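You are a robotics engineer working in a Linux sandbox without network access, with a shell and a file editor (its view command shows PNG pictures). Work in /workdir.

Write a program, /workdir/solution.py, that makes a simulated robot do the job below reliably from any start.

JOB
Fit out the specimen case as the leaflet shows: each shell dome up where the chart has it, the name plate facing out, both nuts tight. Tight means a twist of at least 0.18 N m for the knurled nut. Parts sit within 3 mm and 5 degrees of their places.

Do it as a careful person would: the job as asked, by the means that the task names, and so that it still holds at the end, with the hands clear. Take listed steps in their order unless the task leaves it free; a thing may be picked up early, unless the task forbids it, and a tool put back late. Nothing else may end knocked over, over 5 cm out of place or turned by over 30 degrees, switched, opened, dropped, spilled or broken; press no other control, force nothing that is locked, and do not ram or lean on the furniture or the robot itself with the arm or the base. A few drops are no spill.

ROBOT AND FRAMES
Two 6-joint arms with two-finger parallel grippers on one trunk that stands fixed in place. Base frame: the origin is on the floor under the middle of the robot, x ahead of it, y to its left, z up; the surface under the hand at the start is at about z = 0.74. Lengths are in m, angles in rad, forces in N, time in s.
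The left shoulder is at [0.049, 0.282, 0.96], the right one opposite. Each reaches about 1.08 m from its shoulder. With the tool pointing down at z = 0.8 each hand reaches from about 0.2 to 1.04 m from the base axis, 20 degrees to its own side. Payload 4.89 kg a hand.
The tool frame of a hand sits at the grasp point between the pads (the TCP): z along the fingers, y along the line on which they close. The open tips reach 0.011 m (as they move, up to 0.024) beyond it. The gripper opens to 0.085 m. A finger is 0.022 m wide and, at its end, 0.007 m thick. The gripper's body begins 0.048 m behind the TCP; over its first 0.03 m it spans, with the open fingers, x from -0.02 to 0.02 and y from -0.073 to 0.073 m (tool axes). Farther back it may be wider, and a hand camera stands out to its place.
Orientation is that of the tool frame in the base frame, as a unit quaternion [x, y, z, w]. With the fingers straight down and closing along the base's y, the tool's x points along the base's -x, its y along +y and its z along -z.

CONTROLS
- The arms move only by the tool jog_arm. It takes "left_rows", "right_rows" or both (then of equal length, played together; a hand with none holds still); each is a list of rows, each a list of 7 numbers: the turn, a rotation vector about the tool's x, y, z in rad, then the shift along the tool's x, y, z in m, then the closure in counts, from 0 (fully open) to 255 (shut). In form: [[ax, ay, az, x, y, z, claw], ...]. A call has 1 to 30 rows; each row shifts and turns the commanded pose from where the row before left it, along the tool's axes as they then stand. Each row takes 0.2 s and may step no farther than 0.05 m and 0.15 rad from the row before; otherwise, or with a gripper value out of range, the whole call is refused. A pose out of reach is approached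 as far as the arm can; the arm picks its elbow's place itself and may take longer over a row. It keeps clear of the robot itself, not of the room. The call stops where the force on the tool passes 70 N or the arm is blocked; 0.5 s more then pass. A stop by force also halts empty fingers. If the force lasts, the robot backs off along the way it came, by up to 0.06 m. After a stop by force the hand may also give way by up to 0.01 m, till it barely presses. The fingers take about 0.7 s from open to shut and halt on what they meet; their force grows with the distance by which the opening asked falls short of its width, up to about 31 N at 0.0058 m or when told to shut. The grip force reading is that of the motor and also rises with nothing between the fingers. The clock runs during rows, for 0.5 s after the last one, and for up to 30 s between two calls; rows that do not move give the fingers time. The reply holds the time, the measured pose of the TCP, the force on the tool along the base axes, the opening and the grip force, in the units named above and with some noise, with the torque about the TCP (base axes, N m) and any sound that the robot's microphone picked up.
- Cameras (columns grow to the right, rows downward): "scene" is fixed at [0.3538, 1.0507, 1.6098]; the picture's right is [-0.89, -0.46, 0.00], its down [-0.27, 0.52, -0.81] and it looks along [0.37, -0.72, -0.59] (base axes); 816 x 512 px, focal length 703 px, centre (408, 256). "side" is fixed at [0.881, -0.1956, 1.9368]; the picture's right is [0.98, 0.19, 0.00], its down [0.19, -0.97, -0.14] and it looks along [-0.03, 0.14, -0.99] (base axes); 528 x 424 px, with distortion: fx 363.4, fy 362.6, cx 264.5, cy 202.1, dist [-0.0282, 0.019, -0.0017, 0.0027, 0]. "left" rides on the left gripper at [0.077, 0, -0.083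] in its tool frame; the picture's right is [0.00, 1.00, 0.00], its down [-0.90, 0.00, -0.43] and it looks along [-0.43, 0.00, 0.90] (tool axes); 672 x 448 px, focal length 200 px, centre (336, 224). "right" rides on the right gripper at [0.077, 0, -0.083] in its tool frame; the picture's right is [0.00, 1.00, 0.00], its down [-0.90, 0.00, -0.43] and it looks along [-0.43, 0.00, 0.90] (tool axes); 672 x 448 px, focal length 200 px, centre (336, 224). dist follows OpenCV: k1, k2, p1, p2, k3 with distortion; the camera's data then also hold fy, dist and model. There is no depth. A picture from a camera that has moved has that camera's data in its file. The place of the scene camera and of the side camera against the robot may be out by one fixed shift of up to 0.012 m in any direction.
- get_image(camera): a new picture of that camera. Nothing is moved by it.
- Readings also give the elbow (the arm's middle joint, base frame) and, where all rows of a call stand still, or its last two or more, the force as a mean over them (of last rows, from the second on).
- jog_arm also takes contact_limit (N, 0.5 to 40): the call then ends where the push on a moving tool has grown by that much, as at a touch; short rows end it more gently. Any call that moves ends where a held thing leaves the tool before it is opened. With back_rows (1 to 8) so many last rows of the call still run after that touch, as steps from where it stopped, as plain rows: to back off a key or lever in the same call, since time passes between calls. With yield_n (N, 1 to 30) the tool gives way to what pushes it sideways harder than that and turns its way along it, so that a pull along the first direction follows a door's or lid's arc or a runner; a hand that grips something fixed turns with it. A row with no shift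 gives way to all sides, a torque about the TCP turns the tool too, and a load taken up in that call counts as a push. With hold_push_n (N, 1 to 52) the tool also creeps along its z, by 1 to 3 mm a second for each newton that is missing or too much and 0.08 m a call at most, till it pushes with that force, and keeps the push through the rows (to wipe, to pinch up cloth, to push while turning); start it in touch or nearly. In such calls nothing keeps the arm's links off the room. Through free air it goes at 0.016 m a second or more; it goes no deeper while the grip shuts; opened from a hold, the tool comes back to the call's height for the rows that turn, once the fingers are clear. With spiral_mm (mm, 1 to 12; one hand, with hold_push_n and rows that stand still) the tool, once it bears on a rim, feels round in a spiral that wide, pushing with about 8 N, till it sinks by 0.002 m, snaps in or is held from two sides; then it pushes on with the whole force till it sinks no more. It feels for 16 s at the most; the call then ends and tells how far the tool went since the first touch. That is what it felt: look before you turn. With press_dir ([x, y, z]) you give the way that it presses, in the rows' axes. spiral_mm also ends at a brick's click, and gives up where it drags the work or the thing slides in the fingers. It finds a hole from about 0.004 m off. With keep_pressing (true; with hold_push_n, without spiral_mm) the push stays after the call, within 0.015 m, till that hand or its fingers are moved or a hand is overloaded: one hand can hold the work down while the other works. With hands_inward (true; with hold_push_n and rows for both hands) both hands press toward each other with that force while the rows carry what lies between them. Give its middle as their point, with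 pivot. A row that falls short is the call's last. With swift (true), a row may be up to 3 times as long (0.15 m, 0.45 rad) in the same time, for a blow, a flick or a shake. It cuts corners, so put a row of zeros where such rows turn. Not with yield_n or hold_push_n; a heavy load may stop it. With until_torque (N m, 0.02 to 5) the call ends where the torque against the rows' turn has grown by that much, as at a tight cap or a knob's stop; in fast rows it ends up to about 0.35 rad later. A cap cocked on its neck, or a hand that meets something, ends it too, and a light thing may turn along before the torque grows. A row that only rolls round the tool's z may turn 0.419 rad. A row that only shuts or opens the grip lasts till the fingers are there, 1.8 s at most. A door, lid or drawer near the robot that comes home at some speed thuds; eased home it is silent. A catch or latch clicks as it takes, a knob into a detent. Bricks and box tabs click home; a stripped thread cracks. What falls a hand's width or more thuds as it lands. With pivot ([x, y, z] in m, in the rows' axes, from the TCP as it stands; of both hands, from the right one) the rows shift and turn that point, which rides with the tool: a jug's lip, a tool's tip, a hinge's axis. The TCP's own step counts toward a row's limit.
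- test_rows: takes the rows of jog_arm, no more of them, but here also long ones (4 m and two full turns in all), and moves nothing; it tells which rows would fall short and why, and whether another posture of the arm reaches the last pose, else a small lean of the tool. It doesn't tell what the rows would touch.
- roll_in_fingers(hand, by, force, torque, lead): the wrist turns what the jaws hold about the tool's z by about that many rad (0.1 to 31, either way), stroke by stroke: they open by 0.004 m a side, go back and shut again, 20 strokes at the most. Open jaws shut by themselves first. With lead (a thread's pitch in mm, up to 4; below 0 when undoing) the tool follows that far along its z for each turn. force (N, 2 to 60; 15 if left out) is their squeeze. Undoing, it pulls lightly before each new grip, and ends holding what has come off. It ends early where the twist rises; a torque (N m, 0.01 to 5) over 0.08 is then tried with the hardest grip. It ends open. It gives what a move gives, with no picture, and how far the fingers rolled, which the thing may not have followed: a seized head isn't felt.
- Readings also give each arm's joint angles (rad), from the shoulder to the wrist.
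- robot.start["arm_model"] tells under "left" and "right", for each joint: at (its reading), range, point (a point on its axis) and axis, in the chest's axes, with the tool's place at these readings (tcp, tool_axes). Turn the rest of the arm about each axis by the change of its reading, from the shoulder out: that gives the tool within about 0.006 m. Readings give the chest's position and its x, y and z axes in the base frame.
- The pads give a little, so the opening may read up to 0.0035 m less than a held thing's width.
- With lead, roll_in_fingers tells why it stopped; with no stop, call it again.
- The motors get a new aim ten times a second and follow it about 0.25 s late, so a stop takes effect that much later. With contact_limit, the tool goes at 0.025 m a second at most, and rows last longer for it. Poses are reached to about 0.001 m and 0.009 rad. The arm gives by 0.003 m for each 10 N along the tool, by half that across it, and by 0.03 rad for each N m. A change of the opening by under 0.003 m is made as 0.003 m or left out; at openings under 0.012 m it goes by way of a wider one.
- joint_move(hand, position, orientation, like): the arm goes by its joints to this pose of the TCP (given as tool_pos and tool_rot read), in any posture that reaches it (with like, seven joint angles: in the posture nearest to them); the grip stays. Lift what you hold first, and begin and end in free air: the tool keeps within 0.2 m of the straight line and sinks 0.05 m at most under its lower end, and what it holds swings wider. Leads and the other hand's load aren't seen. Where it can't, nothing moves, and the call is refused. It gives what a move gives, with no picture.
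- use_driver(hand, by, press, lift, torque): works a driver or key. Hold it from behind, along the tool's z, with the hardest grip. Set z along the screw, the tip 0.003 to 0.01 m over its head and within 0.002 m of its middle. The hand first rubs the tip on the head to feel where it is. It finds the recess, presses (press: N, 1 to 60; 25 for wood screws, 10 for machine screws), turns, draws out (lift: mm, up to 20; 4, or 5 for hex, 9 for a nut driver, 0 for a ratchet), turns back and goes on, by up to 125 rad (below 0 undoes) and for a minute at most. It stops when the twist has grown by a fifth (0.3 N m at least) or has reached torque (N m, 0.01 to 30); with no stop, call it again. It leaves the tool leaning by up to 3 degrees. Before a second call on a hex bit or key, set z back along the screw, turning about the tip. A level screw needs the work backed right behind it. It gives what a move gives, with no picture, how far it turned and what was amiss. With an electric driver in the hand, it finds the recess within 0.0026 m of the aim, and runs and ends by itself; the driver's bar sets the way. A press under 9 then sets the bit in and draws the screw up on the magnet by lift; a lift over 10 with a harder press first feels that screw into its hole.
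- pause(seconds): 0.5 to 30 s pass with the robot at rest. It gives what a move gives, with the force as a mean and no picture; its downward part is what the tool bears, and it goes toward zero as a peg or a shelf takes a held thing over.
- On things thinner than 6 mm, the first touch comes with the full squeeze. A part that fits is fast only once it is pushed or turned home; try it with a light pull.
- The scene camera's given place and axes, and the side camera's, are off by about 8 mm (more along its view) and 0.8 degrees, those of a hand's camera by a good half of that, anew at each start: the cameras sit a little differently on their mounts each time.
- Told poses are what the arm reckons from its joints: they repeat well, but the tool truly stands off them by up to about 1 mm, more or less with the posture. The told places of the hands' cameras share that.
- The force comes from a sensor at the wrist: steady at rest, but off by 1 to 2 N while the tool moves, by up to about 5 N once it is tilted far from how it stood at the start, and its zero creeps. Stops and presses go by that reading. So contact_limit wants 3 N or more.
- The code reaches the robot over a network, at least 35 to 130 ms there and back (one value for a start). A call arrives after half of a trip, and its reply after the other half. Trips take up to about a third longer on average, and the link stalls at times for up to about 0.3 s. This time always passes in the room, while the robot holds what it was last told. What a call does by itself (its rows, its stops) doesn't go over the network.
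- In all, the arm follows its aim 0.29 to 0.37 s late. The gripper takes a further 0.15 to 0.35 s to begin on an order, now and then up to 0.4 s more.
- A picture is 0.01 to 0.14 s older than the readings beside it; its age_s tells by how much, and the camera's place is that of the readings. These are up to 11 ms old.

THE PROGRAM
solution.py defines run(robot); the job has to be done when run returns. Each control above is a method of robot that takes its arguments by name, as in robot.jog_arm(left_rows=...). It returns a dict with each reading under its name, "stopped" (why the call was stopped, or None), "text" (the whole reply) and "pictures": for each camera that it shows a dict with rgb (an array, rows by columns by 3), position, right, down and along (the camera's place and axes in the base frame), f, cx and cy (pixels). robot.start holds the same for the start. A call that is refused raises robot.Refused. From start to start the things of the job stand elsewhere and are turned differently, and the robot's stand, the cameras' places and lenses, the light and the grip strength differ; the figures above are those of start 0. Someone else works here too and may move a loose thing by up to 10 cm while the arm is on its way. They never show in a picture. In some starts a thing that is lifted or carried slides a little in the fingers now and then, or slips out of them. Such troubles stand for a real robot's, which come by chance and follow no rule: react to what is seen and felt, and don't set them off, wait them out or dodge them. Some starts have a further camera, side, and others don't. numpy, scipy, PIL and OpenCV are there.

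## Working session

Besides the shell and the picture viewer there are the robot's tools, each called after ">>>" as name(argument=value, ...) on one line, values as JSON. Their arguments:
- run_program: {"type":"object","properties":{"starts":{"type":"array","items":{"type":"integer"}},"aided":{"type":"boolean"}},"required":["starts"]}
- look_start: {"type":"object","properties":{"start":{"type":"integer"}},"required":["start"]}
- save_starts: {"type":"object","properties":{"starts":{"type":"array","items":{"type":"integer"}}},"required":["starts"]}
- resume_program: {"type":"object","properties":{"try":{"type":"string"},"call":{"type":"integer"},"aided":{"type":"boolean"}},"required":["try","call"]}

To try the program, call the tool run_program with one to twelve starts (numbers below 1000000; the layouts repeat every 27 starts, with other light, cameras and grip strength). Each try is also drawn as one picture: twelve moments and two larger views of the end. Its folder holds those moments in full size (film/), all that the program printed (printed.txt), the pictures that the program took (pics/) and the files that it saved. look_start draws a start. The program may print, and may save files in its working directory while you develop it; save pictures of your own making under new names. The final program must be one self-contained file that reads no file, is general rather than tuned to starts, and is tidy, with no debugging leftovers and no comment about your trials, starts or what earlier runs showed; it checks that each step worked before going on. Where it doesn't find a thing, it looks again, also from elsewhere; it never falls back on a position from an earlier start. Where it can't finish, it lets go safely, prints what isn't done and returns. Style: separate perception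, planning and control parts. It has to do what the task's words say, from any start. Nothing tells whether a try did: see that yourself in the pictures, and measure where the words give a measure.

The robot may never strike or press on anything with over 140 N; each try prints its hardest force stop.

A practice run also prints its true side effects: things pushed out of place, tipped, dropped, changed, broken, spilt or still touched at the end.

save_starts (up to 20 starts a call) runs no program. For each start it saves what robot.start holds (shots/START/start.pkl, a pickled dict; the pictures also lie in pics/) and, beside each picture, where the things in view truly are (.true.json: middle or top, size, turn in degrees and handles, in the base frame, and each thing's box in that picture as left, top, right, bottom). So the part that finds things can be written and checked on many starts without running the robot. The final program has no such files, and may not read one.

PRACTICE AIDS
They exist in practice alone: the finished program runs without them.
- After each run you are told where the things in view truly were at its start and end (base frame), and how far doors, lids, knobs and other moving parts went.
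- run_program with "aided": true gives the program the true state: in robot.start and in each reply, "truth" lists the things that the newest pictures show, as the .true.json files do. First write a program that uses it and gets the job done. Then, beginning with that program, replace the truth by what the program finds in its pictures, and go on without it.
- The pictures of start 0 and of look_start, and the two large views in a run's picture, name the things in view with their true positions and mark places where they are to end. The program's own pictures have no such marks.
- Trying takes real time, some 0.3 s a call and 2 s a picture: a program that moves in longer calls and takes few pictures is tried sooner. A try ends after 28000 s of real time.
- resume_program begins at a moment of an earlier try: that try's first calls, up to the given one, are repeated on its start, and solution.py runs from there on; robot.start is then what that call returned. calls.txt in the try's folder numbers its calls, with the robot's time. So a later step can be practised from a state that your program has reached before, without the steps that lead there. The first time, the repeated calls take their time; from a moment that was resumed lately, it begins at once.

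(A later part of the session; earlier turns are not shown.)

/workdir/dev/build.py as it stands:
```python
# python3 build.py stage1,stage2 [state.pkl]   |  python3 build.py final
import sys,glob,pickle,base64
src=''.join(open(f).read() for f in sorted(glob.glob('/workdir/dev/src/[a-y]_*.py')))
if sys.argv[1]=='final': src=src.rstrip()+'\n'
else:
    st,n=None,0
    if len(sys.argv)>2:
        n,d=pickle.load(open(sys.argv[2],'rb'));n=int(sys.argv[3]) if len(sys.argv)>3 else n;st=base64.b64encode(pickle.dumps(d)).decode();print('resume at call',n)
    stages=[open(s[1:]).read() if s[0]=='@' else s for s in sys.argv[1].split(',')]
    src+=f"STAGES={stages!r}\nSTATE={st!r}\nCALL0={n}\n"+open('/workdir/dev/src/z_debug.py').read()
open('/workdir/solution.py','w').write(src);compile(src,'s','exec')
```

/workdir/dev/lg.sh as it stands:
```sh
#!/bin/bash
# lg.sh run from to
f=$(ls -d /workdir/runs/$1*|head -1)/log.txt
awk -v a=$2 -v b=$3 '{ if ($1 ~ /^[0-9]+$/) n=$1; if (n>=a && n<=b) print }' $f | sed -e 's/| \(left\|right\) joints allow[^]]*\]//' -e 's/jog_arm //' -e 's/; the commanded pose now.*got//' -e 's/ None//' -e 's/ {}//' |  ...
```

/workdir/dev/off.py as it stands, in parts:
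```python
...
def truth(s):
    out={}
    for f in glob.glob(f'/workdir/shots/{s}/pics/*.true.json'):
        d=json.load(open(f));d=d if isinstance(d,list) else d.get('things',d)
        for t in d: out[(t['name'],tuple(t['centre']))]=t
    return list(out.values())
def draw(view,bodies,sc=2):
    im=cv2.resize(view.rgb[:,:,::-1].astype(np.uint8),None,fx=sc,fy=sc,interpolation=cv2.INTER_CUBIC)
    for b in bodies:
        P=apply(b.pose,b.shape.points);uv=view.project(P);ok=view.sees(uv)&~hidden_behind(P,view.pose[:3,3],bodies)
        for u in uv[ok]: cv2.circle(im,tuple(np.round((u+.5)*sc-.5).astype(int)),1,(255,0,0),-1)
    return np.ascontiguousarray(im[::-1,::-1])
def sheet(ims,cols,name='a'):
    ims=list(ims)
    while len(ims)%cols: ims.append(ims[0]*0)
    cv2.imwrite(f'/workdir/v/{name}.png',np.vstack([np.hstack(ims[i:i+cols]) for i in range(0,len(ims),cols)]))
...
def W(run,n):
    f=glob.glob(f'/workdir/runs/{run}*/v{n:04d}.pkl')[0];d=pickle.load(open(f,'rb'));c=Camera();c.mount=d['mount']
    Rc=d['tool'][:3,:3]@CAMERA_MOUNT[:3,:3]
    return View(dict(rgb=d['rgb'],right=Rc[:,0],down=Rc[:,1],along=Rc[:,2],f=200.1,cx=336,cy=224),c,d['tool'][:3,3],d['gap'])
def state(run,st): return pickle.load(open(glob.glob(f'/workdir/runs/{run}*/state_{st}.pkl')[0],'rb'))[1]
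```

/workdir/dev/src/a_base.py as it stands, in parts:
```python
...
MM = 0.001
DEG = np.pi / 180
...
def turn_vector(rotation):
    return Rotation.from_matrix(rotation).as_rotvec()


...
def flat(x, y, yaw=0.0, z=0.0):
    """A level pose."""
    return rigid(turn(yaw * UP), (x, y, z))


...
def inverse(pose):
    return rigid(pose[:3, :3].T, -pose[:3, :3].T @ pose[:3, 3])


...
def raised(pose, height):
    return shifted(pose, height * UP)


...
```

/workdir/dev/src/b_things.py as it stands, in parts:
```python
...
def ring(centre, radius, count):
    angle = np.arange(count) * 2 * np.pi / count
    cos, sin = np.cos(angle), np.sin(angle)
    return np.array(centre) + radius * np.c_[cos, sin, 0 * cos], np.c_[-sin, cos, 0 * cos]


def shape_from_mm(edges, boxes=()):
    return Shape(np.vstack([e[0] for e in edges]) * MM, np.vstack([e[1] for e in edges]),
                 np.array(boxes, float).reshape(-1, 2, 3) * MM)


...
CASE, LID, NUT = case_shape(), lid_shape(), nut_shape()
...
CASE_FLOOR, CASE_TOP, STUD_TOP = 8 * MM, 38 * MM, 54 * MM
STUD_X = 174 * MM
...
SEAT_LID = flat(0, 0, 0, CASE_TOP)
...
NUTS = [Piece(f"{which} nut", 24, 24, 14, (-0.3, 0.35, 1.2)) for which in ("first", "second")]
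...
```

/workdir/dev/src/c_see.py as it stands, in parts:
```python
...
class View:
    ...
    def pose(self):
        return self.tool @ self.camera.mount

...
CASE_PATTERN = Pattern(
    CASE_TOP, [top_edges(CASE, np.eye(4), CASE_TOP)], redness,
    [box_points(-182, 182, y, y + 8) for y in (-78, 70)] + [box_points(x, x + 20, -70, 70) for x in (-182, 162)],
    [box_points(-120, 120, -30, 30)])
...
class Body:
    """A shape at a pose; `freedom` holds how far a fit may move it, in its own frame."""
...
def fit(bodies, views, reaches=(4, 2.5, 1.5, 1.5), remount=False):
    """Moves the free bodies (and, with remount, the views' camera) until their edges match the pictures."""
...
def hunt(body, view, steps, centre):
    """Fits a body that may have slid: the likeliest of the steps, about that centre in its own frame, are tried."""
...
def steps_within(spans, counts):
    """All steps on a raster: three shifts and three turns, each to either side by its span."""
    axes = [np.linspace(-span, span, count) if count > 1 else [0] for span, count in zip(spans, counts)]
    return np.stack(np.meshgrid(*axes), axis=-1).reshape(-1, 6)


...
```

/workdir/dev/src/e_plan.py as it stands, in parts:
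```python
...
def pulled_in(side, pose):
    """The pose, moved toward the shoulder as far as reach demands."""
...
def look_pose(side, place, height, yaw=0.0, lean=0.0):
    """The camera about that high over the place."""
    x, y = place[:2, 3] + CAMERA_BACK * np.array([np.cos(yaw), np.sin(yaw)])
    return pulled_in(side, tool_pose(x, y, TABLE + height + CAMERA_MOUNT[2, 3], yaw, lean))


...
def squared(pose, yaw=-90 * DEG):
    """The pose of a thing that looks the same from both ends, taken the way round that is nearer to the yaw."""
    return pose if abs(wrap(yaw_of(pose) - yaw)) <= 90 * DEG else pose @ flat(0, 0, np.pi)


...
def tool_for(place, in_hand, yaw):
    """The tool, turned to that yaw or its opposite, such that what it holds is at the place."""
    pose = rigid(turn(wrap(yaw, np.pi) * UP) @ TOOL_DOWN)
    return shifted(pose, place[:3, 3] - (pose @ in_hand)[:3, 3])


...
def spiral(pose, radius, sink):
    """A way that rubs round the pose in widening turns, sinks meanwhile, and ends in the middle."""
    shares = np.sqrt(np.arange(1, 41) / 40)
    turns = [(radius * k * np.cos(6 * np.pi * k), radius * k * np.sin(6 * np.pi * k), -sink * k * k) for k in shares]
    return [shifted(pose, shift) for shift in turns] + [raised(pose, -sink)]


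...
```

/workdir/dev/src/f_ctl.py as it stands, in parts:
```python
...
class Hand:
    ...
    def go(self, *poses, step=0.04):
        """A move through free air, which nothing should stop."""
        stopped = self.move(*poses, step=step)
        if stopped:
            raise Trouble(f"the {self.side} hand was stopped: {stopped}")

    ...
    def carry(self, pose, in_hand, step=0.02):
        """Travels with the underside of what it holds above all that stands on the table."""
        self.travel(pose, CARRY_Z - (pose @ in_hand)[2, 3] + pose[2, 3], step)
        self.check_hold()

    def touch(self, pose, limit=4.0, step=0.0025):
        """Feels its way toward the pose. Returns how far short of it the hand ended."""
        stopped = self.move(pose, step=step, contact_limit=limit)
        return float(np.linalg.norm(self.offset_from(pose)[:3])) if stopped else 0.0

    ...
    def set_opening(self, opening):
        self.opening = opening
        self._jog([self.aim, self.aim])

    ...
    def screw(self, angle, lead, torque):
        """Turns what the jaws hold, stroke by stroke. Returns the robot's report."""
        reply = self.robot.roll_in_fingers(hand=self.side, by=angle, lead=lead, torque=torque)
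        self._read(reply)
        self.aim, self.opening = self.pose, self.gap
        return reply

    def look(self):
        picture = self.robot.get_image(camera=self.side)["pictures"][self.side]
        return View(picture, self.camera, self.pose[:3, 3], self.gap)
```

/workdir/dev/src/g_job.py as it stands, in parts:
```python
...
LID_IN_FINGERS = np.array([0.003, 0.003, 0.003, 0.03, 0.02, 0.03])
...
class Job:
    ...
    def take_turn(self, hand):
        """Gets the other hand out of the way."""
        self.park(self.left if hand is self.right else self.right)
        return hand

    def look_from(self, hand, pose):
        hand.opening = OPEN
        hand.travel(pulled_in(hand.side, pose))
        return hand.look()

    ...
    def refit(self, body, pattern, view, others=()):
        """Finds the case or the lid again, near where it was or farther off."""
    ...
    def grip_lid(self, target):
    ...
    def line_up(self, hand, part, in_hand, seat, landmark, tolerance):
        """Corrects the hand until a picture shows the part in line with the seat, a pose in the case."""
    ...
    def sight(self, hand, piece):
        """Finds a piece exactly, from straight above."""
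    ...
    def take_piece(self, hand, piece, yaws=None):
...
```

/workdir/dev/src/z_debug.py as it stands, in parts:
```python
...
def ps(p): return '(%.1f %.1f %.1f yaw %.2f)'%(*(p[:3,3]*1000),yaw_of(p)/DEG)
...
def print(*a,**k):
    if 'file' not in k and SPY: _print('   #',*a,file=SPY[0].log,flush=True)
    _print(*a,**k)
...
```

```bash
cd /workdir/dev; cat > e1.py <<'E'
self=job
hand = self.take_turn(self.right)
seat = inverse(self.case.pose) @ squared(self.case.pose @ SEAT_LID)
in_hand = inverse(self.grip_lid(self.case.pose @ seat))
S=steps_within((0,.006,.006,6*DEG,0,9*DEG),(1,7,7,9,1,37))
self.lid.freedom = LID_IN_FINGERS
def see(in_hand):
    v=hand.look();self.lid.pose=v.tool@in_hand
    hunt(self.lid,v,S,np.array((0,0,.017)))
    d=inverse(v.tool@in_hand)@self.lid.pose
    print('lid in hand',round(self.lid.support,2),np.round(d[:3,3]*1000,1),np.round(turn_vector(d[:3,:3])/DEG,2))
    return inverse(v.tool)@self.lid.pose
in_hand=see(in_hand)
hand.go(pulled_in("right", raised(hand.aim, 0.02)), step=0.01)
in_hand=see(in_hand)
goal=self.case.pose @ seat @ inverse(in_hand)
hand.carry(raised(goal, STUD_TOP - CASE_TOP + 0.006), in_hand)
in_hand=see(in_hand)
in_hand = self.line_up(hand, self.lid, in_hand, seat, None, 0.7 * MM)
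print("lid", np.round(turn_vector(self.lid.pose[:3, :3]), 4))
print("lower", hand.touch(raised(hand.aim, -0.0075), 3, 0.001))
hand.go(*spiral(hand.aim, 2.2 * MM, 3 * MM))
print("lower", hand.touch(raised(hand.aim, -0.02), 8))
print("lid", ps(inverse(self.case.pose @ seat) @ hand.pose @ in_hand))
hand.set_opening(0.04)
hand.go(raised(hand.aim, 0.03))
self.lid.pose = self.case.pose @ seat
v=self.look_from(hand, look_pose("right", self.lid.pose, 0.19))
self.lid.freedom=np.array([.003,.003,.005,.03,.03,.02]);fit([self.lid],[v]);print(ps(inverse(self.case.pose@seat)@self.lid.pose),self.lid.support)
self.lid.pose = self.case.pose @ seat
E
python3 build.py @e1.py,mark,survey_nuts ../runs/023_start0/state_fit_plate.pkl; ls ../runs | tail -3
```

```text
resume at call 346
021_start0
022_start0
023_start0
```

>>> resume_program(try="023_start0", call=346)

```text
start 0: the program ran to its end; ended at 663 s after 30 calls; force stops 0; side effects: none; picture: runs/024_start0/film.png
truly, at the start (base frame, m): specimen case middle [0.901, -0.05, 0.767], turned -90.0 degrees; long divider middle [0.812, -0.284, 0.761], turned -5.0 degrees; short divider middle [0.922, -0.4, 0.761], turned -95.0 degrees; short divider middle [0.88, -0.396, 0.761], turned -95.0 degrees; short divider middle [0.838, -0.392, 0.761], turned -95.0 degrees; short divider middle [0.796, -0.388, 0.761], turned -95.0 degrees; name plate middle [0.733, -0.382, 0.762], turned -95.0 degrees; fan scallop middle [0.645, 0.409, 0.746], turned -157.0 degrees; young paua middle [0.854, 0.272, 0.747], turned -160.0 degrees; rock mussel middle [0.808, 0.39, 0.747], turned 52.0 degrees; ribbed cockle middle [0.879, 0.18, 0.748], turned 41.0 degrees; sea urchin middle [0.781, 0.246, 0.75], turned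 57.0 degrees; spotted cowrie middle [0.654, 0.238, 0.75], turned 173.0 degrees; turban snail middle [0.712, 0.423, 0.752], turned 104.0 degrees; violet snail middle [0.688, 0.299, 0.75], turned -143.0 degrees; cushion star middle [0.914, 0.395, 0.746], turned 99.0 degrees
truly, at the end (base frame, m): specimen case middle [0.681, -0.028, 0.767], turned -95.0 degrees; long divider middle [0.684, -0.028, 0.761], turned 85.0 degrees; short divider middle [0.676, -0.125, 0.761], turned -5.0 degrees; short divider middle [0.682, -0.061, 0.761], turned -5.0 degrees; short divider middle [0.687, 0.004, 0.761], turned -5.0 degrees; short divider middle [0.692, 0.069, 0.761], turned -5.0 degrees; name plate middle [0.603, -0.018, 0.771], turned -96.0 degrees; fan scallop middle [0.645, 0.409, 0.746], turned -157.0 degrees; young paua middle [0.854, 0.272, 0.747], turned -160.0 degrees; rock mussel middle [0.808, 0.39, 0.747], turned 52.0 degrees; ribbed cockle middle [0.715, -0.096, 0.756], turned 85.0 degrees; sea urchin middle [0.709, -0.159, 0.758], turned 101.0 degrees; spotted cowrie middle [0.662, 0.248, 0.75], turned 169.0 degrees; turban snail middle [0.712, 0.423, 0.752], turned 104.0 degrees; violet snail middle [0.688, 0.298, 0.75], turned -143.0 degrees; cushion star middle [0.91, 0.395, 0.746], turned 98.0 degrees
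lid in hand 0.94 [ 0.1  0.2 -0.3] [ 0.08  0.09 -0.08]
lid in hand 0.94 [ 0.  -0.   0.1] [-0.01 -0.    0.01]
lid in hand 0.85 [ 0.2 -0.  -0. ] [0.09 0.05 0.03]
case (683.2 -29.0 740.0 yaw -94.76) 0.82 part (-5.7 -0.9 22.6 yaw 0.24) 0.87 206 grip (-0.3 -0.5 31.2 yaw -90.05)
case (683.6 -28.9 740.0 yaw -94.76) 0.84 part (-0.1 -0.1 23.1 yaw -0.25) 0.88 206 grip (-0.2 -0.6 31.2 yaw -90.06)
lid [-1.4000e-03 -1.1000e-03 -1.6582e+00]
lower 0.0
lower 0.007916186986259621
lid (0.1 0.2 -0.0 yaw -0.34)
(0.0 0.1 -0.2 yaw -0.05) 0.8564356435643564
DONE mark call 370 case (683.6 -28.9 740.0 yaw -94.76)
first nut (652.0 -356.5 740.0 yaw 0.00)
second nut (832.0 -562.0 740.0 yaw 0.00)
DONE survey_nuts call 376 case (683.6 -28.9 740.0 yaw -94.76)
```

```bash
cd /workdir/runs; head -3 024_start0/calls.txt | cut -c1-200; diff <(cut -c1-100 023_start0/calls.txt) <(cut -c1-100 024_start0/calls.txt) | head -20; ls 024_start0 024_start0/pics | head -60
```

```text
1 2.5 s jog_arm
2 4.9 s jog_arm
3 4.9 s get_image
228,375c228,376
< 228 416.5 s jog_arm
< 229 418.1 s jog_arm
< 230 418.1 s get_image
< 231 419.0 s jog_arm
< 232 423.4 s jog_arm
< 233 424.8 s jog_arm
< 234 426.2 s jog_arm
< 235 428.5 s jog_arm
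< 236 428.5 s get_image
< 237 432.4 s jog_arm
< 238 432.5 s get_image
< 239 435.1 s jog_arm
< 240 438.7 s jog_arm
< 241 439.6 s jog_arm
< 242 440.8 s jog_arm
< 243 446.8 s jog_arm
< 244 446.9 s get_image
< 245 447.8 s jog_arm
< 246 452.0 s jog_arm
024_start0:
calls.txt
film
film.png
log.txt
pics
printed.txt
solution.py
state_mark.pkl
state_survey_nuts.pkl
v0348.pkl
v0355.pkl
v0357.pkl
v0359.pkl
v0360.pkl
v0362.pkl
v0370.pkl
v0372.pkl
v0374.pkl
v0376.pkl

024_start0/pics:
400_right.json
400_right.png
408_right.json
408_right.png
410_right.json
410_right.png
412_right.json
412_right.png
413_right.json
413_right.png
415_right.json
415_right.png
423_right.json
423_right.png
426_right.json
426_right.png
428_right.json
428_right.png
430_right.json
430_right.png
```

View /workdir/runs/024_start0/film.png

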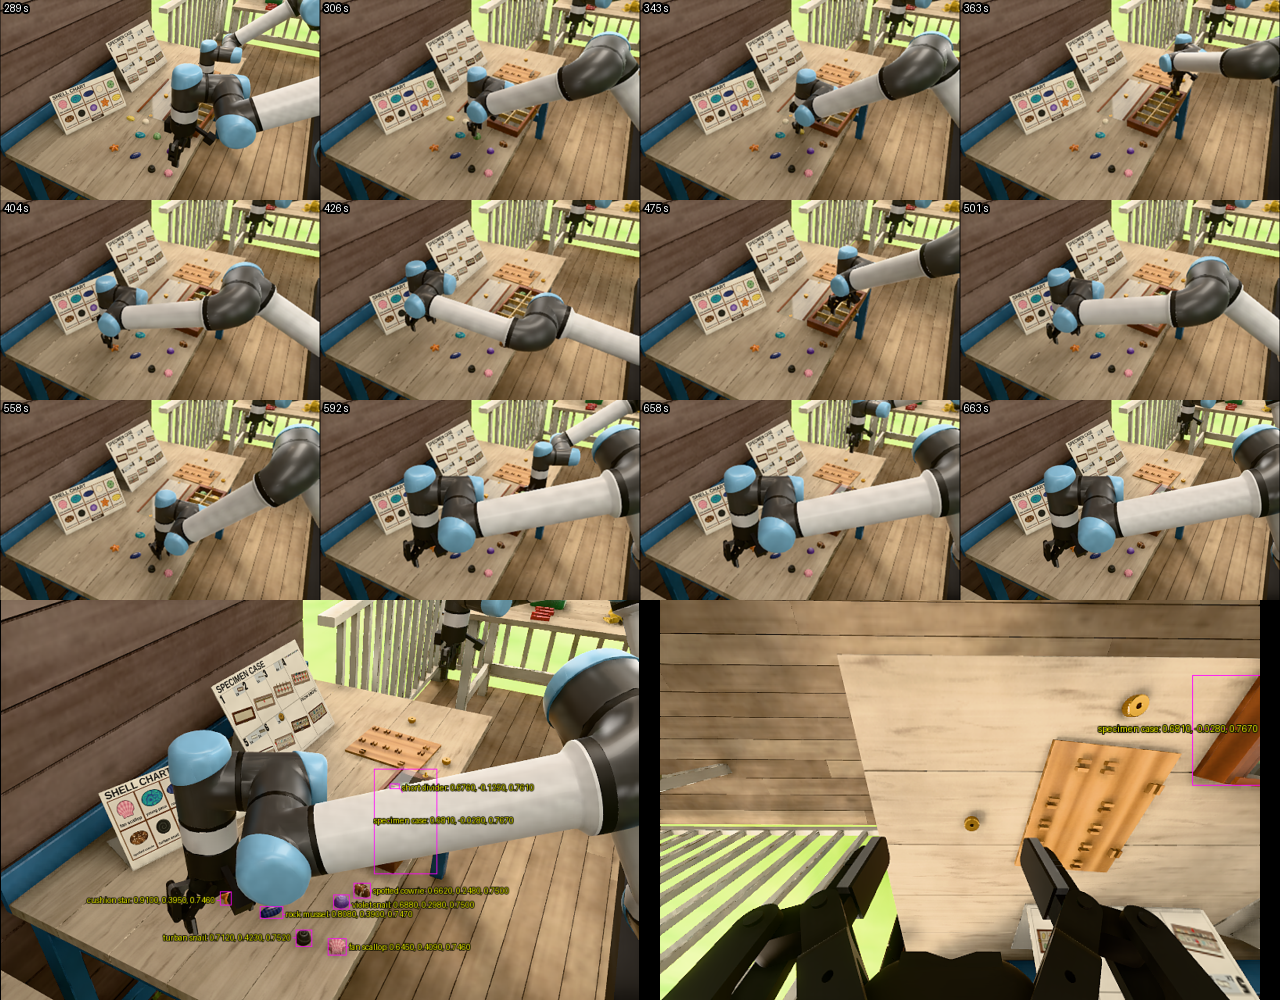

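```bash
cd /workdir/dev; ./lg.sh 023 221 234 200; sed -n 225,230p ../runs/024_start0/calls.txt;  sed -n 225,230p ../runs/023_start0/calls.txt; ./lg.sh 024 362 370 200
```

```text
221 get_image left
   # sight ribbed cockle (714.7 -89.4 748.0 yaw 0.00) 0.73 in case (64.6 35.8 8.0 yaw 94.14)
222 left 15 t 401.9 [0.9657, 0.3927, 0.8234] [-0.002, 1.0, 0.002, -0.001] F [0.2, 0.5, 0.4] M [-0.05, 0.03, -0.02] gap 0.0848 0.0 
223 get_image left
   # sight cushion star (914.4 393.3 740.0 yaw 27.00) 0.96 in case (-431.2 200.2 0.0 yaw 121.14)
224 left 5 t 403.7 [0.9138, 0.3945, 0.7931] [-0.081, 0.997, 0.001, 0.0] F [0.1, 0.1, 0.7] M [0.0, 0.01, -0.03] gap 0.0515 0.0 
225 left 15 {'contact_limit': 3} t 407.4 [0.9135, 0.3951, 0.761] [-0.08, 0.997, 0.001, -0.001] F [0.5, 0.5, 1.5] M [-0.03, 0.08, 0.01] gap 0.0515 0.0 stopped in row 15 (left hand): the force on the to
   # take cushion star width 39.5 short 4.7 yaw 9
226 left 1 t 408.2 [0.9133, 0.395, 0.7641] [-0.08, 0.997, 0.001, -0.001] F [-0.1, 0.0, 0.2] M [0.02, -0.04, -0.01] gap 0.0515 0.1 
227 left 1 t 410.2 [0.9133, 0.395, 0.7641] [-0.08, 0.997, 0.001, -0.001] F [-0.3, 0.1, 0.0] M [0.01, -0.04, -0.01] gap 0.0393 30.8 
   # gap 0.0393
228 left 28 t 416.5 [0.6812, -0.0159, 0.8271] [-0.339, 0.941, 0.001, -0.001] F [0.3, 0.9, 0.2] M [-0.12, 0.04, -0.01] gap 0.0393 31.0 
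229 left 5 t 418.1 [0.6418, -0.0843, 0.8111] [-0.382, 0.924, 0.002, 0.0] F [-0.1, 0.5, 0.5] M [-0.05, -0.02, -0.01] gap 0.0393 30.5 
230 get_image left
231 left 1 t 419.0 [0.6419, -0.0842, 0.8112] [-0.382, 0.924, 0.001, 0.0] F [-0.1, 0.4, 0.5] M [-0.04, -0.01, -0.01] gap 0.0393 30.8 
232 left 18 {'contact_limit': 3} t 423.4 [0.6424, -0.084, 0.772] [-0.382, 0.924, 0.001, 0.0] F [0.3, 0.5, -0.1] M [-0.06, 0.04, 0.0] gap 0.0393 30.8 stopped in row 18 (left hand): the force on the too
   # put 3.9 0.0393
233 left 1 t 424.8 [0.6424, -0.084, 0.772] [-0.382, 0.924, 0.001, 0.0] F [0.1, 0.2, 0.1] M [0.0, 0.01, 0.0] gap 0.0432 0.0 
234 left 4 t 426.2 [0.6421, -0.0842, 0.8072] [-0.382, 0.924, 0.001, 0.0] F [-0.3, 0.2, -0.6] M [-0.01, -0.04, -0.01] gap 0.0432 0.1 
225 407.4 s jog_arm
226 408.2 s jog_arm
227 410.2 s jog_arm
228 411.8 s jog_arm
229 413.5 s jog_arm
230 413.5 s get_image
225 407.4 s jog_arm
226 408.2 s jog_arm
227 410.2 s jog_arm
228 416.5 s jog_arm
229 418.1 s jog_arm
230 418.1 s get_image
362 get_image right
   # case (683.6 -28.9 740.0 yaw -94.76) 0.84 part (-0.1 -0.1 23.1 yaw -0.25) 0.88 206 grip (-0.2 -0.6 31.2 yaw -90.06)
   # lid [-1.4000e-03 -1.1000e-03 -1.6582e+00]
363 right 8 {'contact_limit': 3} t 639.3 [0.6831, -0.0286, 0.8248] [0.045, 0.999, 0.0, -0.002] F [0.4, -0.4, -2.7] M [0.07, 0.05, -0.02] gap 0.0227 30.4 
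   # lower 0.0
364 right 28 t 645.5 [0.6812, -0.0282, 0.8221] [0.044, 0.999, 0.0, 0.0] F [2.4, 0.7, -2.5] M [-0.02, -0.11, 0.03] gap 0.0227 30.9 
365 right 13 t 648.8 [0.6828, -0.0289, 0.8214] [0.045, 0.999, -0.001, -0.002] F [0.7, 0.0, -2.8] M [0.0, 0.1, -0.02] gap 0.0227 30.8 
366 right 9 {'contact_limit': 8} t 651.1 [0.6832, -0.0287, 0.8092] [0.045, 0.999, 0.0, -0.001] F [0.1, 0.0, -2.3] M [0.04, -0.01, 0.01] gap 0.0227 30.6 stopped in row 9 (right hand): the force on the 
   # lower 0.007916186986259621
   # lid (0.1 0.2 -0.0 yaw -0.34)
367 right 1 t 652.5 [0.6832, -0.0287, 0.8093] [0.045, 0.999, 0.0, -0.001] F [-0.1, 0.0, 0.4] M [0.01, -0.02, 0.01] gap 0.04 0.1 
368 right 1 t 653.3 [0.683, -0.0287, 0.8389] [0.045, 0.999, 0.0, -0.001] F [0.1, 0.1, -0.1] M [0.0, 0.01, -0.03] gap 0.04 0.0 
369 right 4 t 655.4 [0.7599, -0.0287, 0.8463] [0.003, 1.0, 0.0, -0.002] F [-0.4, 0.7, 0.4] M [-0.09, -0.07, -0.01] gap 0.0853 0.0 
370 get_image right
   # (0.0 0.1 -0.2 yaw -0.05) 0.8564356435643564
   # DONE mark call 370 case (683.6 -28.9 740.0 yaw -94.76)
```

```bash
cd /workdir/dev; cat > e2.py <<'E'
self=job
hand=self.right
nut=NUTS[0]
self.sight(hand,nut)
in_hand=self.take_piece(hand,nut,np.array([0.0]))
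seat=flat(STUD_X,0,0,CASE_TOP+4.4*MM)
goal=tool_for(self.case.pose@seat,in_hand,0)
hand.carry(raised(goal,0.0116+0.005),in_hand)
v=hand.look()
b=Body(NUT,v.tool@in_hand,np.array([.002,.002,.001,0,0,0]))
fit([b],[v],(3,2,1.5,1.5));print('nut',ps(inverse(v.tool@in_hand)@b.pose),b.support,b.seen)
self.refit(self.case,CASE_PATTERN,v,[self.lid]);print(ps(self.case.pose),self.case.support)
goal=tool_for(self.case.pose@seat,in_hand,0)
hand.go(raised(goal,0.0116+0.005))
job.in_hand=in_hand
E
cat > e3.py <<'E'
self=job
hand=self.right
in_hand=job.in_hand
seat=self.case.pose@flat(STUD_X,0,0,CASE_TOP+4.4*MM)
def where(t): print(t,ps(inverse(seat)@hand.pose@in_hand),hand.force)
where('start')
hand.touch(raised(hand.aim,-0.012),3,0.001);where('touch')
hand.look()
hand.go(*spiral(hand.aim,2*MM,1*MM));where('spiral')
hand.touch(raised(hand.aim,-0.004),3,0.001);where('touch')
for k in range(3):
    r=hand.screw(31,1.0,0.26);where('rolled');print(r['text'].split('\n')[-3:], r['stopped'])
    hand.look()
hand.set_opening(0.04)
hand.go(raised(hand.aim,0.04));hand.look()
E
python3 build.py @e2.py,mark,@e3.py ../runs/024_start0/state_survey_nuts.pkl
```

```text
resume at call 376
```

>>> resume_program(try="024_start0", call=376)

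```text
start 0: the program ran to its end; ended at 855 s after 23 calls; force stops 0; side effects: none; picture: runs/025_start0/film.png
truly, at the start (base frame, m): specimen case middle [0.901, -0.05, 0.767], turned -90.0 degrees; long divider middle [0.812, -0.284, 0.761], turned -5.0 degrees; short divider middle [0.922, -0.4, 0.761], turned -95.0 degrees; short divider middle [0.88, -0.396, 0.761], turned -95.0 degrees; short divider middle [0.838, -0.392, 0.761], turned -95.0 degrees; short divider middle [0.796, -0.388, 0.761], turned -95.0 degrees; name plate middle [0.733, -0.382, 0.762], turned -95.0 degrees; fan scallop middle [0.645, 0.409, 0.746], turned -157.0 degrees; young paua middle [0.854, 0.272, 0.747], turned -160.0 degrees; rock mussel middle [0.808, 0.39, 0.747], turned 52.0 degrees; ribbed cockle middle [0.879, 0.18, 0.748], turned 41.0 degrees; sea urchin middle [0.781, 0.246, 0.75], turned 57.0 degrees; spotted cowrie middle [0.654, 0.238, 0.75], turned 173.0 degrees; turban snail middle [0.712, 0.423, 0.752], turned 104.0 degrees; violet snail middle [0.688, 0.299, 0.75], turned -143.0 degrees; cushion star middle [0.914, 0.395, 0.746], turned 99.0 degrees
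truly, at the end (base frame, m): specimen case middle [0.68, -0.027, 0.767], turned -95.0 degrees; long divider middle [0.684, -0.028, 0.761], turned 85.0 degrees; short divider middle [0.675, -0.125, 0.761], turned -5.0 degrees; short divider middle [0.681, -0.06, 0.761], turned -5.0 degrees; short divider middle [0.686, 0.005, 0.761], turned -5.0 degrees; short divider middle [0.692, 0.069, 0.761], turned -5.0 degrees; name plate middle [0.602, -0.018, 0.771], turned -96.0 degrees; fan scallop middle [0.645, 0.409, 0.746], turned -157.0 degrees; young paua middle [0.854, 0.272, 0.747], turned -160.0 degrees; rock mussel middle [0.808, 0.39, 0.747], turned 52.0 degrees; ribbed cockle middle [0.714, -0.095, 0.756], turned 85.0 degrees; sea urchin middle [0.708, -0.159, 0.758], turned 101.0 degrees; spotted cowrie middle [0.662, 0.248, 0.75], turned 169.0 degrees; turban snail middle [0.712, 0.423, 0.752], turned 104.0 degrees; violet snail middle [0.688, 0.298, 0.75], turned -143.0 degrees; cushion star middle [0.91, 0.395, 0.746], turned 98.0 degrees
sight first nut (652.3 -357.6 740.0 yaw 0.00) 1.34 in case (330.2 -3.8 0.0 yaw 94.76)
take first nut width 24.0 short 4.1 yaw 0
gap 0.026
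nut (2.7 0.2 -1.0 yaw -0.00) 0.96875 32
(683.8 -29.2 740.0 yaw -95.04) 0.6496350364963503
DONE mark call 385 case (683.8 -29.2 740.0 yaw -95.04)
start (-0.9 -0.1 16.9 yaw 95.04) [-0.2  0.4  0.2]
touch (-0.3 0.2 5.5 yaw 95.04) [-1.1 -0.8 -0.7]
spiral (-0.5 0.1 5.6 yaw 94.92) [ 1.9 -0.6 -0.3]
touch (-0.5 0.1 5.5 yaw 94.92) [ 0.4 -0.2  1.3]
rolled (-1.0 -0.6 3.8 yaw -45.00) [-0.3 -0.1  0.5]
['chest axes: [[1.0, 0.0, 0.0], [0.0, 1.0, 0.0], [0.0, 0.0, 1.0]]', 'fingers rolled: 18.151', 'strokes: 7'] None
rolled (-1.5 -1.1 0.7 yaw -45.10) [ 0.  -0.4  0.5]
['chest axes: [[1.0, 0.0, 0.0], [0.0, 1.0, 0.0], [0.0, 0.0, 1.0]]', 'fingers rolled: 15.708', 'strokes: 6'] None
rolled (-0.4 -0.9 -0.7 yaw 59.27) [0.2 0.  0.4]
['fingers rolled: 5.358', 'strokes: 4', 'stopped: the twist at the wrist rose to the torque asked for'] the twist at the wrist rose to the torque asked for
```

```bash
cd /workdir/dev; ./lg.sh 025 377 400 330; cat > t1.py <<'E'
exec(open('off.py').read())
import re
ns=sorted(int(re.findall(r'v(\d+).pkl',f)[0]) for f in glob.glob('../runs/025*/v*.pkl'));print(ns)
ims=[draw(W('025',n),[],3)[3*90:3*290,3*236:3*436] for n in ns]
sheet([cv2.resize(i,None,fx=.7,fy=.7) for i in ims],4)
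E
python3 t1.py
```

```text
377 right 9 t 665.2 [0.7295, -0.3563, 0.8222] [0.003, 1.0, 0.0, -0.001] F [0.5, 0.1, 0.5] M [-0.02, 0.06, -0.02] gap 0.0853 0.1 
378 get_image right
   # sight first nut (652.3 -357.6 740.0 yaw 0.00) 1.34 in case (330.2 -3.8 0.0 yaw 94.76)
379 right 4 t 666.7 [0.6527, -0.357, 0.7941] [0.003, 1.0, 0.001, 0.0] F [-0.3, 0.3, 0.7] M [-0.06, -0.04, -0.02] gap 0.0355 0.0 
380 right 15 {'contact_limit': 3} t 670.4 [0.6525, -0.3573, 0.7626] [0.003, 1.0, 0.001, -0.001] F [0.1, 0.7, 0.7] M [-0.1, 0.01, 0.0] gap 0.0355 0.0 stopped in row 15 (right hand): the force on the tool changed by as much as was asked
   # take first nut width 24.0 short 4.1 yaw 0
381 right 1 t 671.3 [0.6524, -0.3573, 0.7649] [0.003, 1.0, 0.001, -0.001] F [0.9, 0.0, -0.1] M [0.0, 0.13, -0.03] gap 0.0355 0.1 
382 right 1 t 672.5 [0.6524, -0.3573, 0.7649] [0.003, 1.0, 0.001, -0.001] F [0.5, 0.2, -0.1] M [0.0, 0.06, -0.03] gap 0.026 30.8 
   # gap 0.026
383 right 13 t 675.7 [0.6689, -0.201, 0.8242] [0.003, 1.0, 0.001, -0.001] F [0.0, 0.2, -0.1] M [-0.02, 0.0, 0.03] gap 0.026 31.1 
384 get_image right
   # nut (2.7 0.2 -1.0 yaw -0.00) 0.96875 32
   # (683.8 -29.2 740.0 yaw -95.04) 0.6496350364963503
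385 right 1 t 676.7 [0.6686, -0.2014, 0.8242] [0.003, 1.0, 0.001, -0.001] F [-0.2, 0.4, 0.2] M [-0.05, -0.04, 0.0] gap 0.026 30.9 
   # DONE mark call 385 case (683.8 -29.2 740.0 yaw -95.04)
   # start (-0.9 -0.1 16.9 yaw 95.04) [-0.2  0.4  0.2]
386 right 13 {'contact_limit': 3} t 679.9 [0.6688, -0.2019, 0.8128] [0.003, 1.0, 0.0, -0.001] F [-1.1, -0.8, -0.7] M [-0.03, 0.0, -0.01] gap 0.026 30.9 stopped in row 13 (right hand): the force on the tool changed by as much as was asked
   # touch (-0.3 0.2 5.5 yaw 95.04) [-1.1 -0.8 -0.7]
387 get_image right
388 right 28 t 686.2 [0.6683, -0.2016, 0.8131] [0.003, 1.0, 0.001, 0.0] F [2.3, 0.7, -0.2] M [-0.04, 0.04, 0.0] gap 0.026 30.7 
389 right 13 t 689.4 [0.6687, -0.2017, 0.8129] [0.004, 1.0, 0.0, 0.0] F [1.9, -0.6, -0.3] M [-0.02, -0.03, -0.01] gap 0.026 31.6 
   # spiral (-0.5 0.1 5.6 yaw 94.92) [ 1.9 -0.6 -0.3]
390 right 5 {'contact_limit': 3} t 690.7 [0.6687, -0.2017, 0.8128] [0.004, 1.0, 0.0, -0.001] F [0.4, -0.2, 1.3] M [0.01, -0.01, -0.03] gap 0.026 31.1 stopped in row 4 (right hand): the force on the tool changed by as much as was asked
   # touch (-0.5 0.1 5.5 yaw 94.92) [ 0.4 -0.2  1.3]
391 roll_in_fingers right 0 {'hand': 'right', 'by': 31, 'lead': 1.0, 'torque': 0.26} t 754.7 [0.6682, -0.2015, 0.8111] [0.941, 0.339, -0.004, 0.006] F [-0.3, -0.1, 0.5] M [0.04, -0.04, -0.01] gap 0.0387 0.1 | fingers rolled: 18.151 strokes: 7
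   # rolled (-1.0 -0.6 3.8 yaw -45.00) [-0.3 -0.1  0.5]
   # ['chest axes: [[1.0, 0.0, 0.0], [0.0, 1.0, 0.0], [0.0, 0.0, 1.0]]', 'fingers rolled: 18.151', 'strokes: 7']
392 get_image right
393 roll_in_fingers right 0 {'hand': 'right', 'by': 31, 'lead': 1.0, 'torque': 0.26} t 816.8 [0.6681, -0.2011, 0.808] [0.941, 0.338, -0.009, 0.001] F [0.0, -0.4, 0.5] M [0.06, 0.0, -0.02] gap 0.0385 0.1 | fingers rolled: 15.708 strokes: 6
   # rolled (-1.5 -1.1 0.7 yaw -45.10) [ 0.  -0.4  0.5]
   # ['chest axes: [[1.0, 0.0, 0.0], [0.0, 1.0, 0.0], [0.0, 0.0, 1.0]]', 'fingers rolled: 15.708', 'strokes: 6']
394 get_image right
395 roll_in_fingers right 0 {'hand': 'right', 'by': 31, 'lead': 1.0, 'torque': 0.26} t 853.4 [0.6682, -0.2016, 0.8066] [0.31, 0.951, -0.006, -0.005] F [0.2, 0.0, 0.4] M [-0.02, 0.02, -0.02] gap 0.0393 0.2 the twist at the wrist rose to the torque asked for | fingers rolled: 5.358 strokes: 4 stopped: the twist at the wrist rose t
   # rolled (-0.4 -0.9 -0.7 yaw 59.27) [0.2 0.  0.4]
   # ['fingers rolled: 5.358', 'strokes: 4', 'stopped: the twist at the wrist rose to the torque asked for'] the twist at the wrist rose to the torque asked for
396 get_image right
397 right 1 t 854.3 [0.6682, -0.2016, 0.8066] [0.31, 0.951, -0.005, -0.004] F [0.3, -0.1, 0.6] M [0.01, 0.05, -0.02] gap 0.0393 0.2 
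398 right 2 t 855.4 [0.6681, -0.2015, 0.8467] [0.31, 0.951, -0.005, -0.004] F [-0.1, -0.2, 0.2] M [0.01, -0.02, -0.03] gap 0.0393 0.0 
399 get_image right
[378, 384, 387, 392, 394, 396, 399]
```

View /workdir/v/a.png

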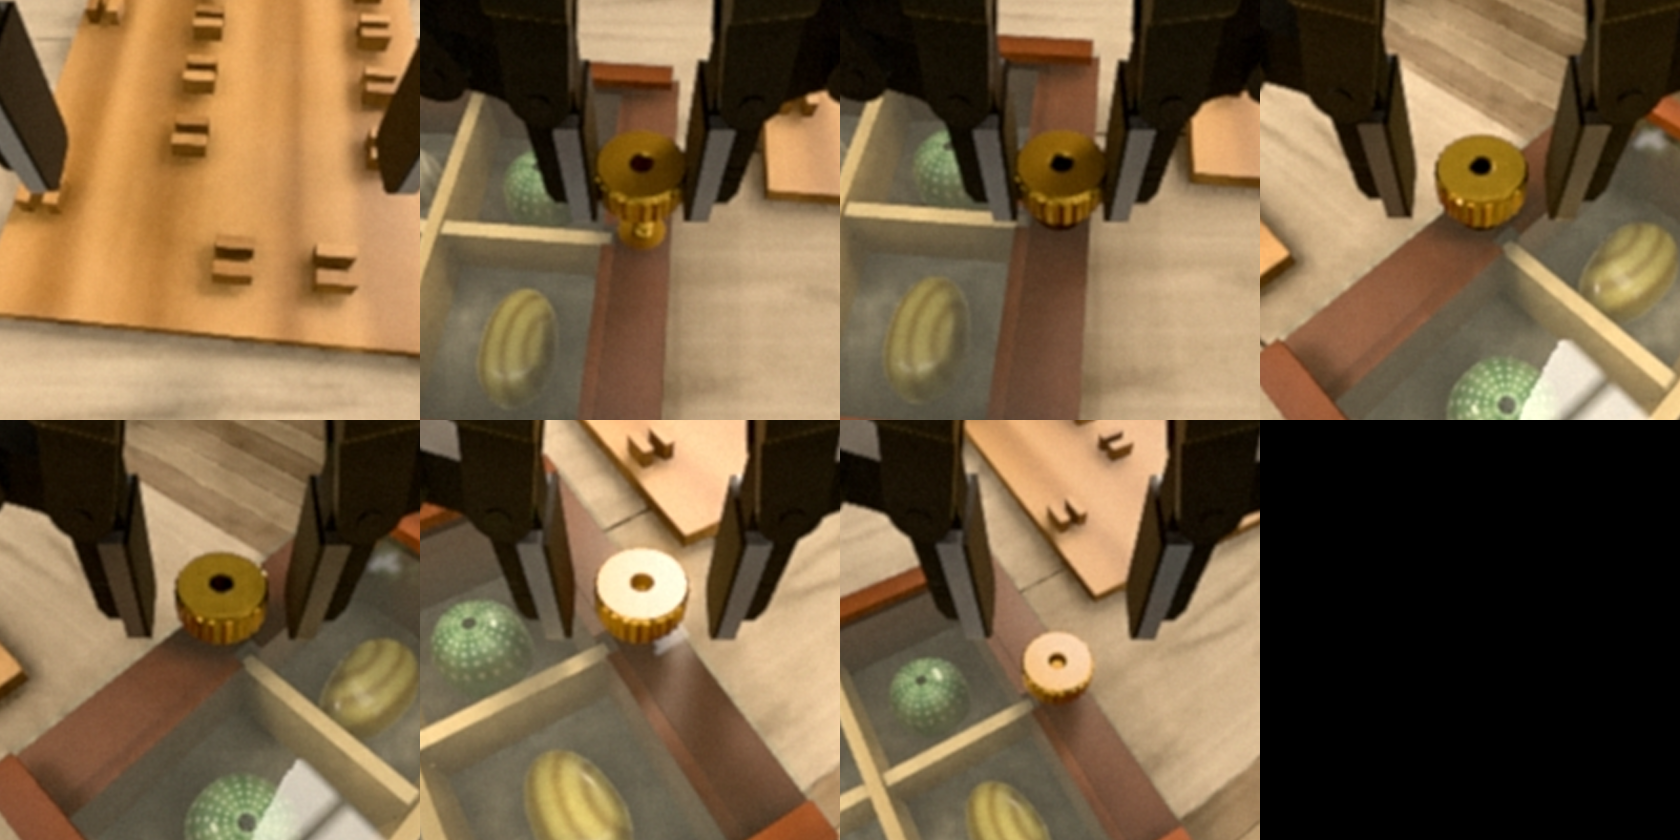

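```bash
cd /workdir/dev; cat > t1.py <<'E'
exec(open('off.py').read())
st=state('025','mark')
case=st['case'][2]
seat=case@flat(STUD_X,0,0,CASE_TOP+4.4*MM)
ims=[]
for r in (11,11.5,12,12.5,13):
    sh=shape_from_mm([ring((0, 0, 0), r, 32), ring((0, 0, 0), 3.0, 16)])
    b=Body(sh,raised(seat,.015),np.array([.002,.002,.003,0,0,0]))
    vs=[W('025',396),W('025',399)]
    fit([b],vs,(3,2,1.5,1.5));print(r,ps(inverse(seat)@b.pose),b.support)
for r in (11.5,12,12.5,13):
    sh=shape_from_mm([ring((0, 0, 0), r, 32), ring((0, 0, 0), 3.0, 16)])
    v=W('025',384); 
    b=Body(sh,raised(v.tool@st['in_hand'][1],.016),np.array([.0003,.002,.003,0,0,0]))
    fit([b],[v],(3,2,1.5,1.5));print(r,ps(inverse(v.tool@st['in_hand'][1])@b.pose),b.support)
E
python3 t1.py
```

```text
11 (-2.7 -3.6 19.9 yaw 0.00) 0.78125
11.5 (-2.0 -2.4 18.1 yaw 0.00) 0.96875
12 (-1.3 -1.4 16.7 yaw 0.00) 0.96875
12.5 (-0.6 -0.6 15.3 yaw 0.00) 0.8125
13 (0.3 0.5 13.4 yaw 0.00) 0.6041666666666666
11.5 (0.1 0.4 15.8 yaw 0.00) 0.9375
12 (0.5 0.3 15.3 yaw 0.00) 0.8125
12.5 (0.0 0.3 15.6 yaw 0.00) 0.6774193548387096
13 (-0.1 0.4 15.8 yaw 0.00) 0.6774193548387096
```

```bash
cd /workdir/dev
python3 - <<'E'
exec(open('off.py').read())
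for s in range(27):
    t=truth(s);g=lambda n:[x for x in t if x['name']==n]
    k=[k for k in t[0] if 'turn' in k][0]
    print(s,[x[k] for x in g('name plate')],sorted({x[k] for x in g('short divider')}),[x[k] for x in g('long divider')],[x[k] for x in g('specimen case')],[x['centre'][:2] for x in g('specimen case')],end=' | ')
E
```

```text
Traceback (most recent call last):
  File "<stdin>", line 4, in <module>
IndexError: list index out of range
```

```bash
cd /workdir/dev; python3 - <<'E'
exec(open('off.py').read())
print(truth(0)[0])
E
```

```text
{'name': 'specimen case', 'centre': [0.901, -0.05, 0.767], 'size': [0.368, 0.166, 0.054], 'yaw': -90.0, 'tilt': 0, 'foot_top_z': [0.74, 0.794], 'box': [138, 298, 296, 351]}
```

```bash
cd /workdir/dev; python3 - <<'E'
exec(open('off.py').read())
for s in range(27):
    t=truth(s);g=lambda n:[x for x in t if x['name']==n];k='yaw'
    print(s,[x[k] for x in g('name plate')],sorted({x[k] for x in g('short divider')}),[x[k] for x in g('long divider')],[x[k] for x in g('specimen case')],[x['centre'][:2] for x in g('specimen case')])
E
```

```text
0 [-95.0] [-95.0] [-5.0] [-90.0] [[0.901, -0.05]]
1 [-84.0] [-84.0] [6.0] [-90.0] [[0.901, -0.15]]
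2 [-91.0] [-91.0] [-1.0] [-89.0] [[0.9, 0.038]]
3 [-87.0] [-87.0] [3.0] [-91.0] [[0.913, 0.0]]
4 [-84.0] [-84.0] [6.0] [-90.0] [[0.896, -0.08]]
5 [-107.0] [-107.0] [-17.0] [95.0] [[0.926, -0.141]]
6 [-91.0] [-91.0] [-1.0] [86.0] [[0.927, -0.124]]
7 [-91.0] [-91.0] [-1.0] [-91.0] [[0.911, -0.024]]
8 [-98.0] [-98.0] [-8.0] [-89.0] [[0.914, -0.111]]
9 [-105.0] [-105.0] [-15.0] [-92.0] [[0.916, -0.066]]
10 [-90.0] [-90.0] [0.0] [-90.0] [[0.901, 0.05]]
11 [-89.0] [-89.0] [1.0] [93.0] [[0.916, -0.016]]
12 [-90.0] [-90.0] [0.0] [-86.0] [[0.931, -0.067]]
13 [-74.0] [-74.0] [16.0] [-86.0] [[0.93, -0.078]]
14 [-99.0] [-99.0] [-9.0] [-91.0] [[0.929, -0.063]]
15 [-74.0] [-74.0] [16.0] [-90.0] [[0.909, -0.149]]
16 [-88.0] [-88.0] [2.0] [-95.0] [[0.927, -0.065]]
17 [-99.0] [-99.0] [-9.0] [-90.0] [[0.932, -0.119]]
18 [-98.0] [-98.0] [-8.0] [-84.0] [[0.914, -0.042]]
19 [-100.0] [-100.0] [-10.0] [-89.0] [[0.936, -0.078]]
20 [-92.0] [-92.0] [-2.0] [-86.0] [[0.914, -0.041]]
21 [-93.0] [-93.0] [-3.0] [-95.0] [[0.911, -0.058]]
22 [-95.0] [-95.0] [-5.0] [-95.0] [[0.912, -0.004]]
23 [-88.0] [-88.0] [2.0] [-94.0] [[0.919, -0.053]]
24 [-84.0] [-84.0] [6.0] [-90.0] [[0.905, -0.06]]
25 [-90.0] [-90.0] [0.0] [-91.0] [[0.936, 0.055]]
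26 [-87.0] [-87.0] [3.0] [-88.0] [[0.936, -0.01]]
```

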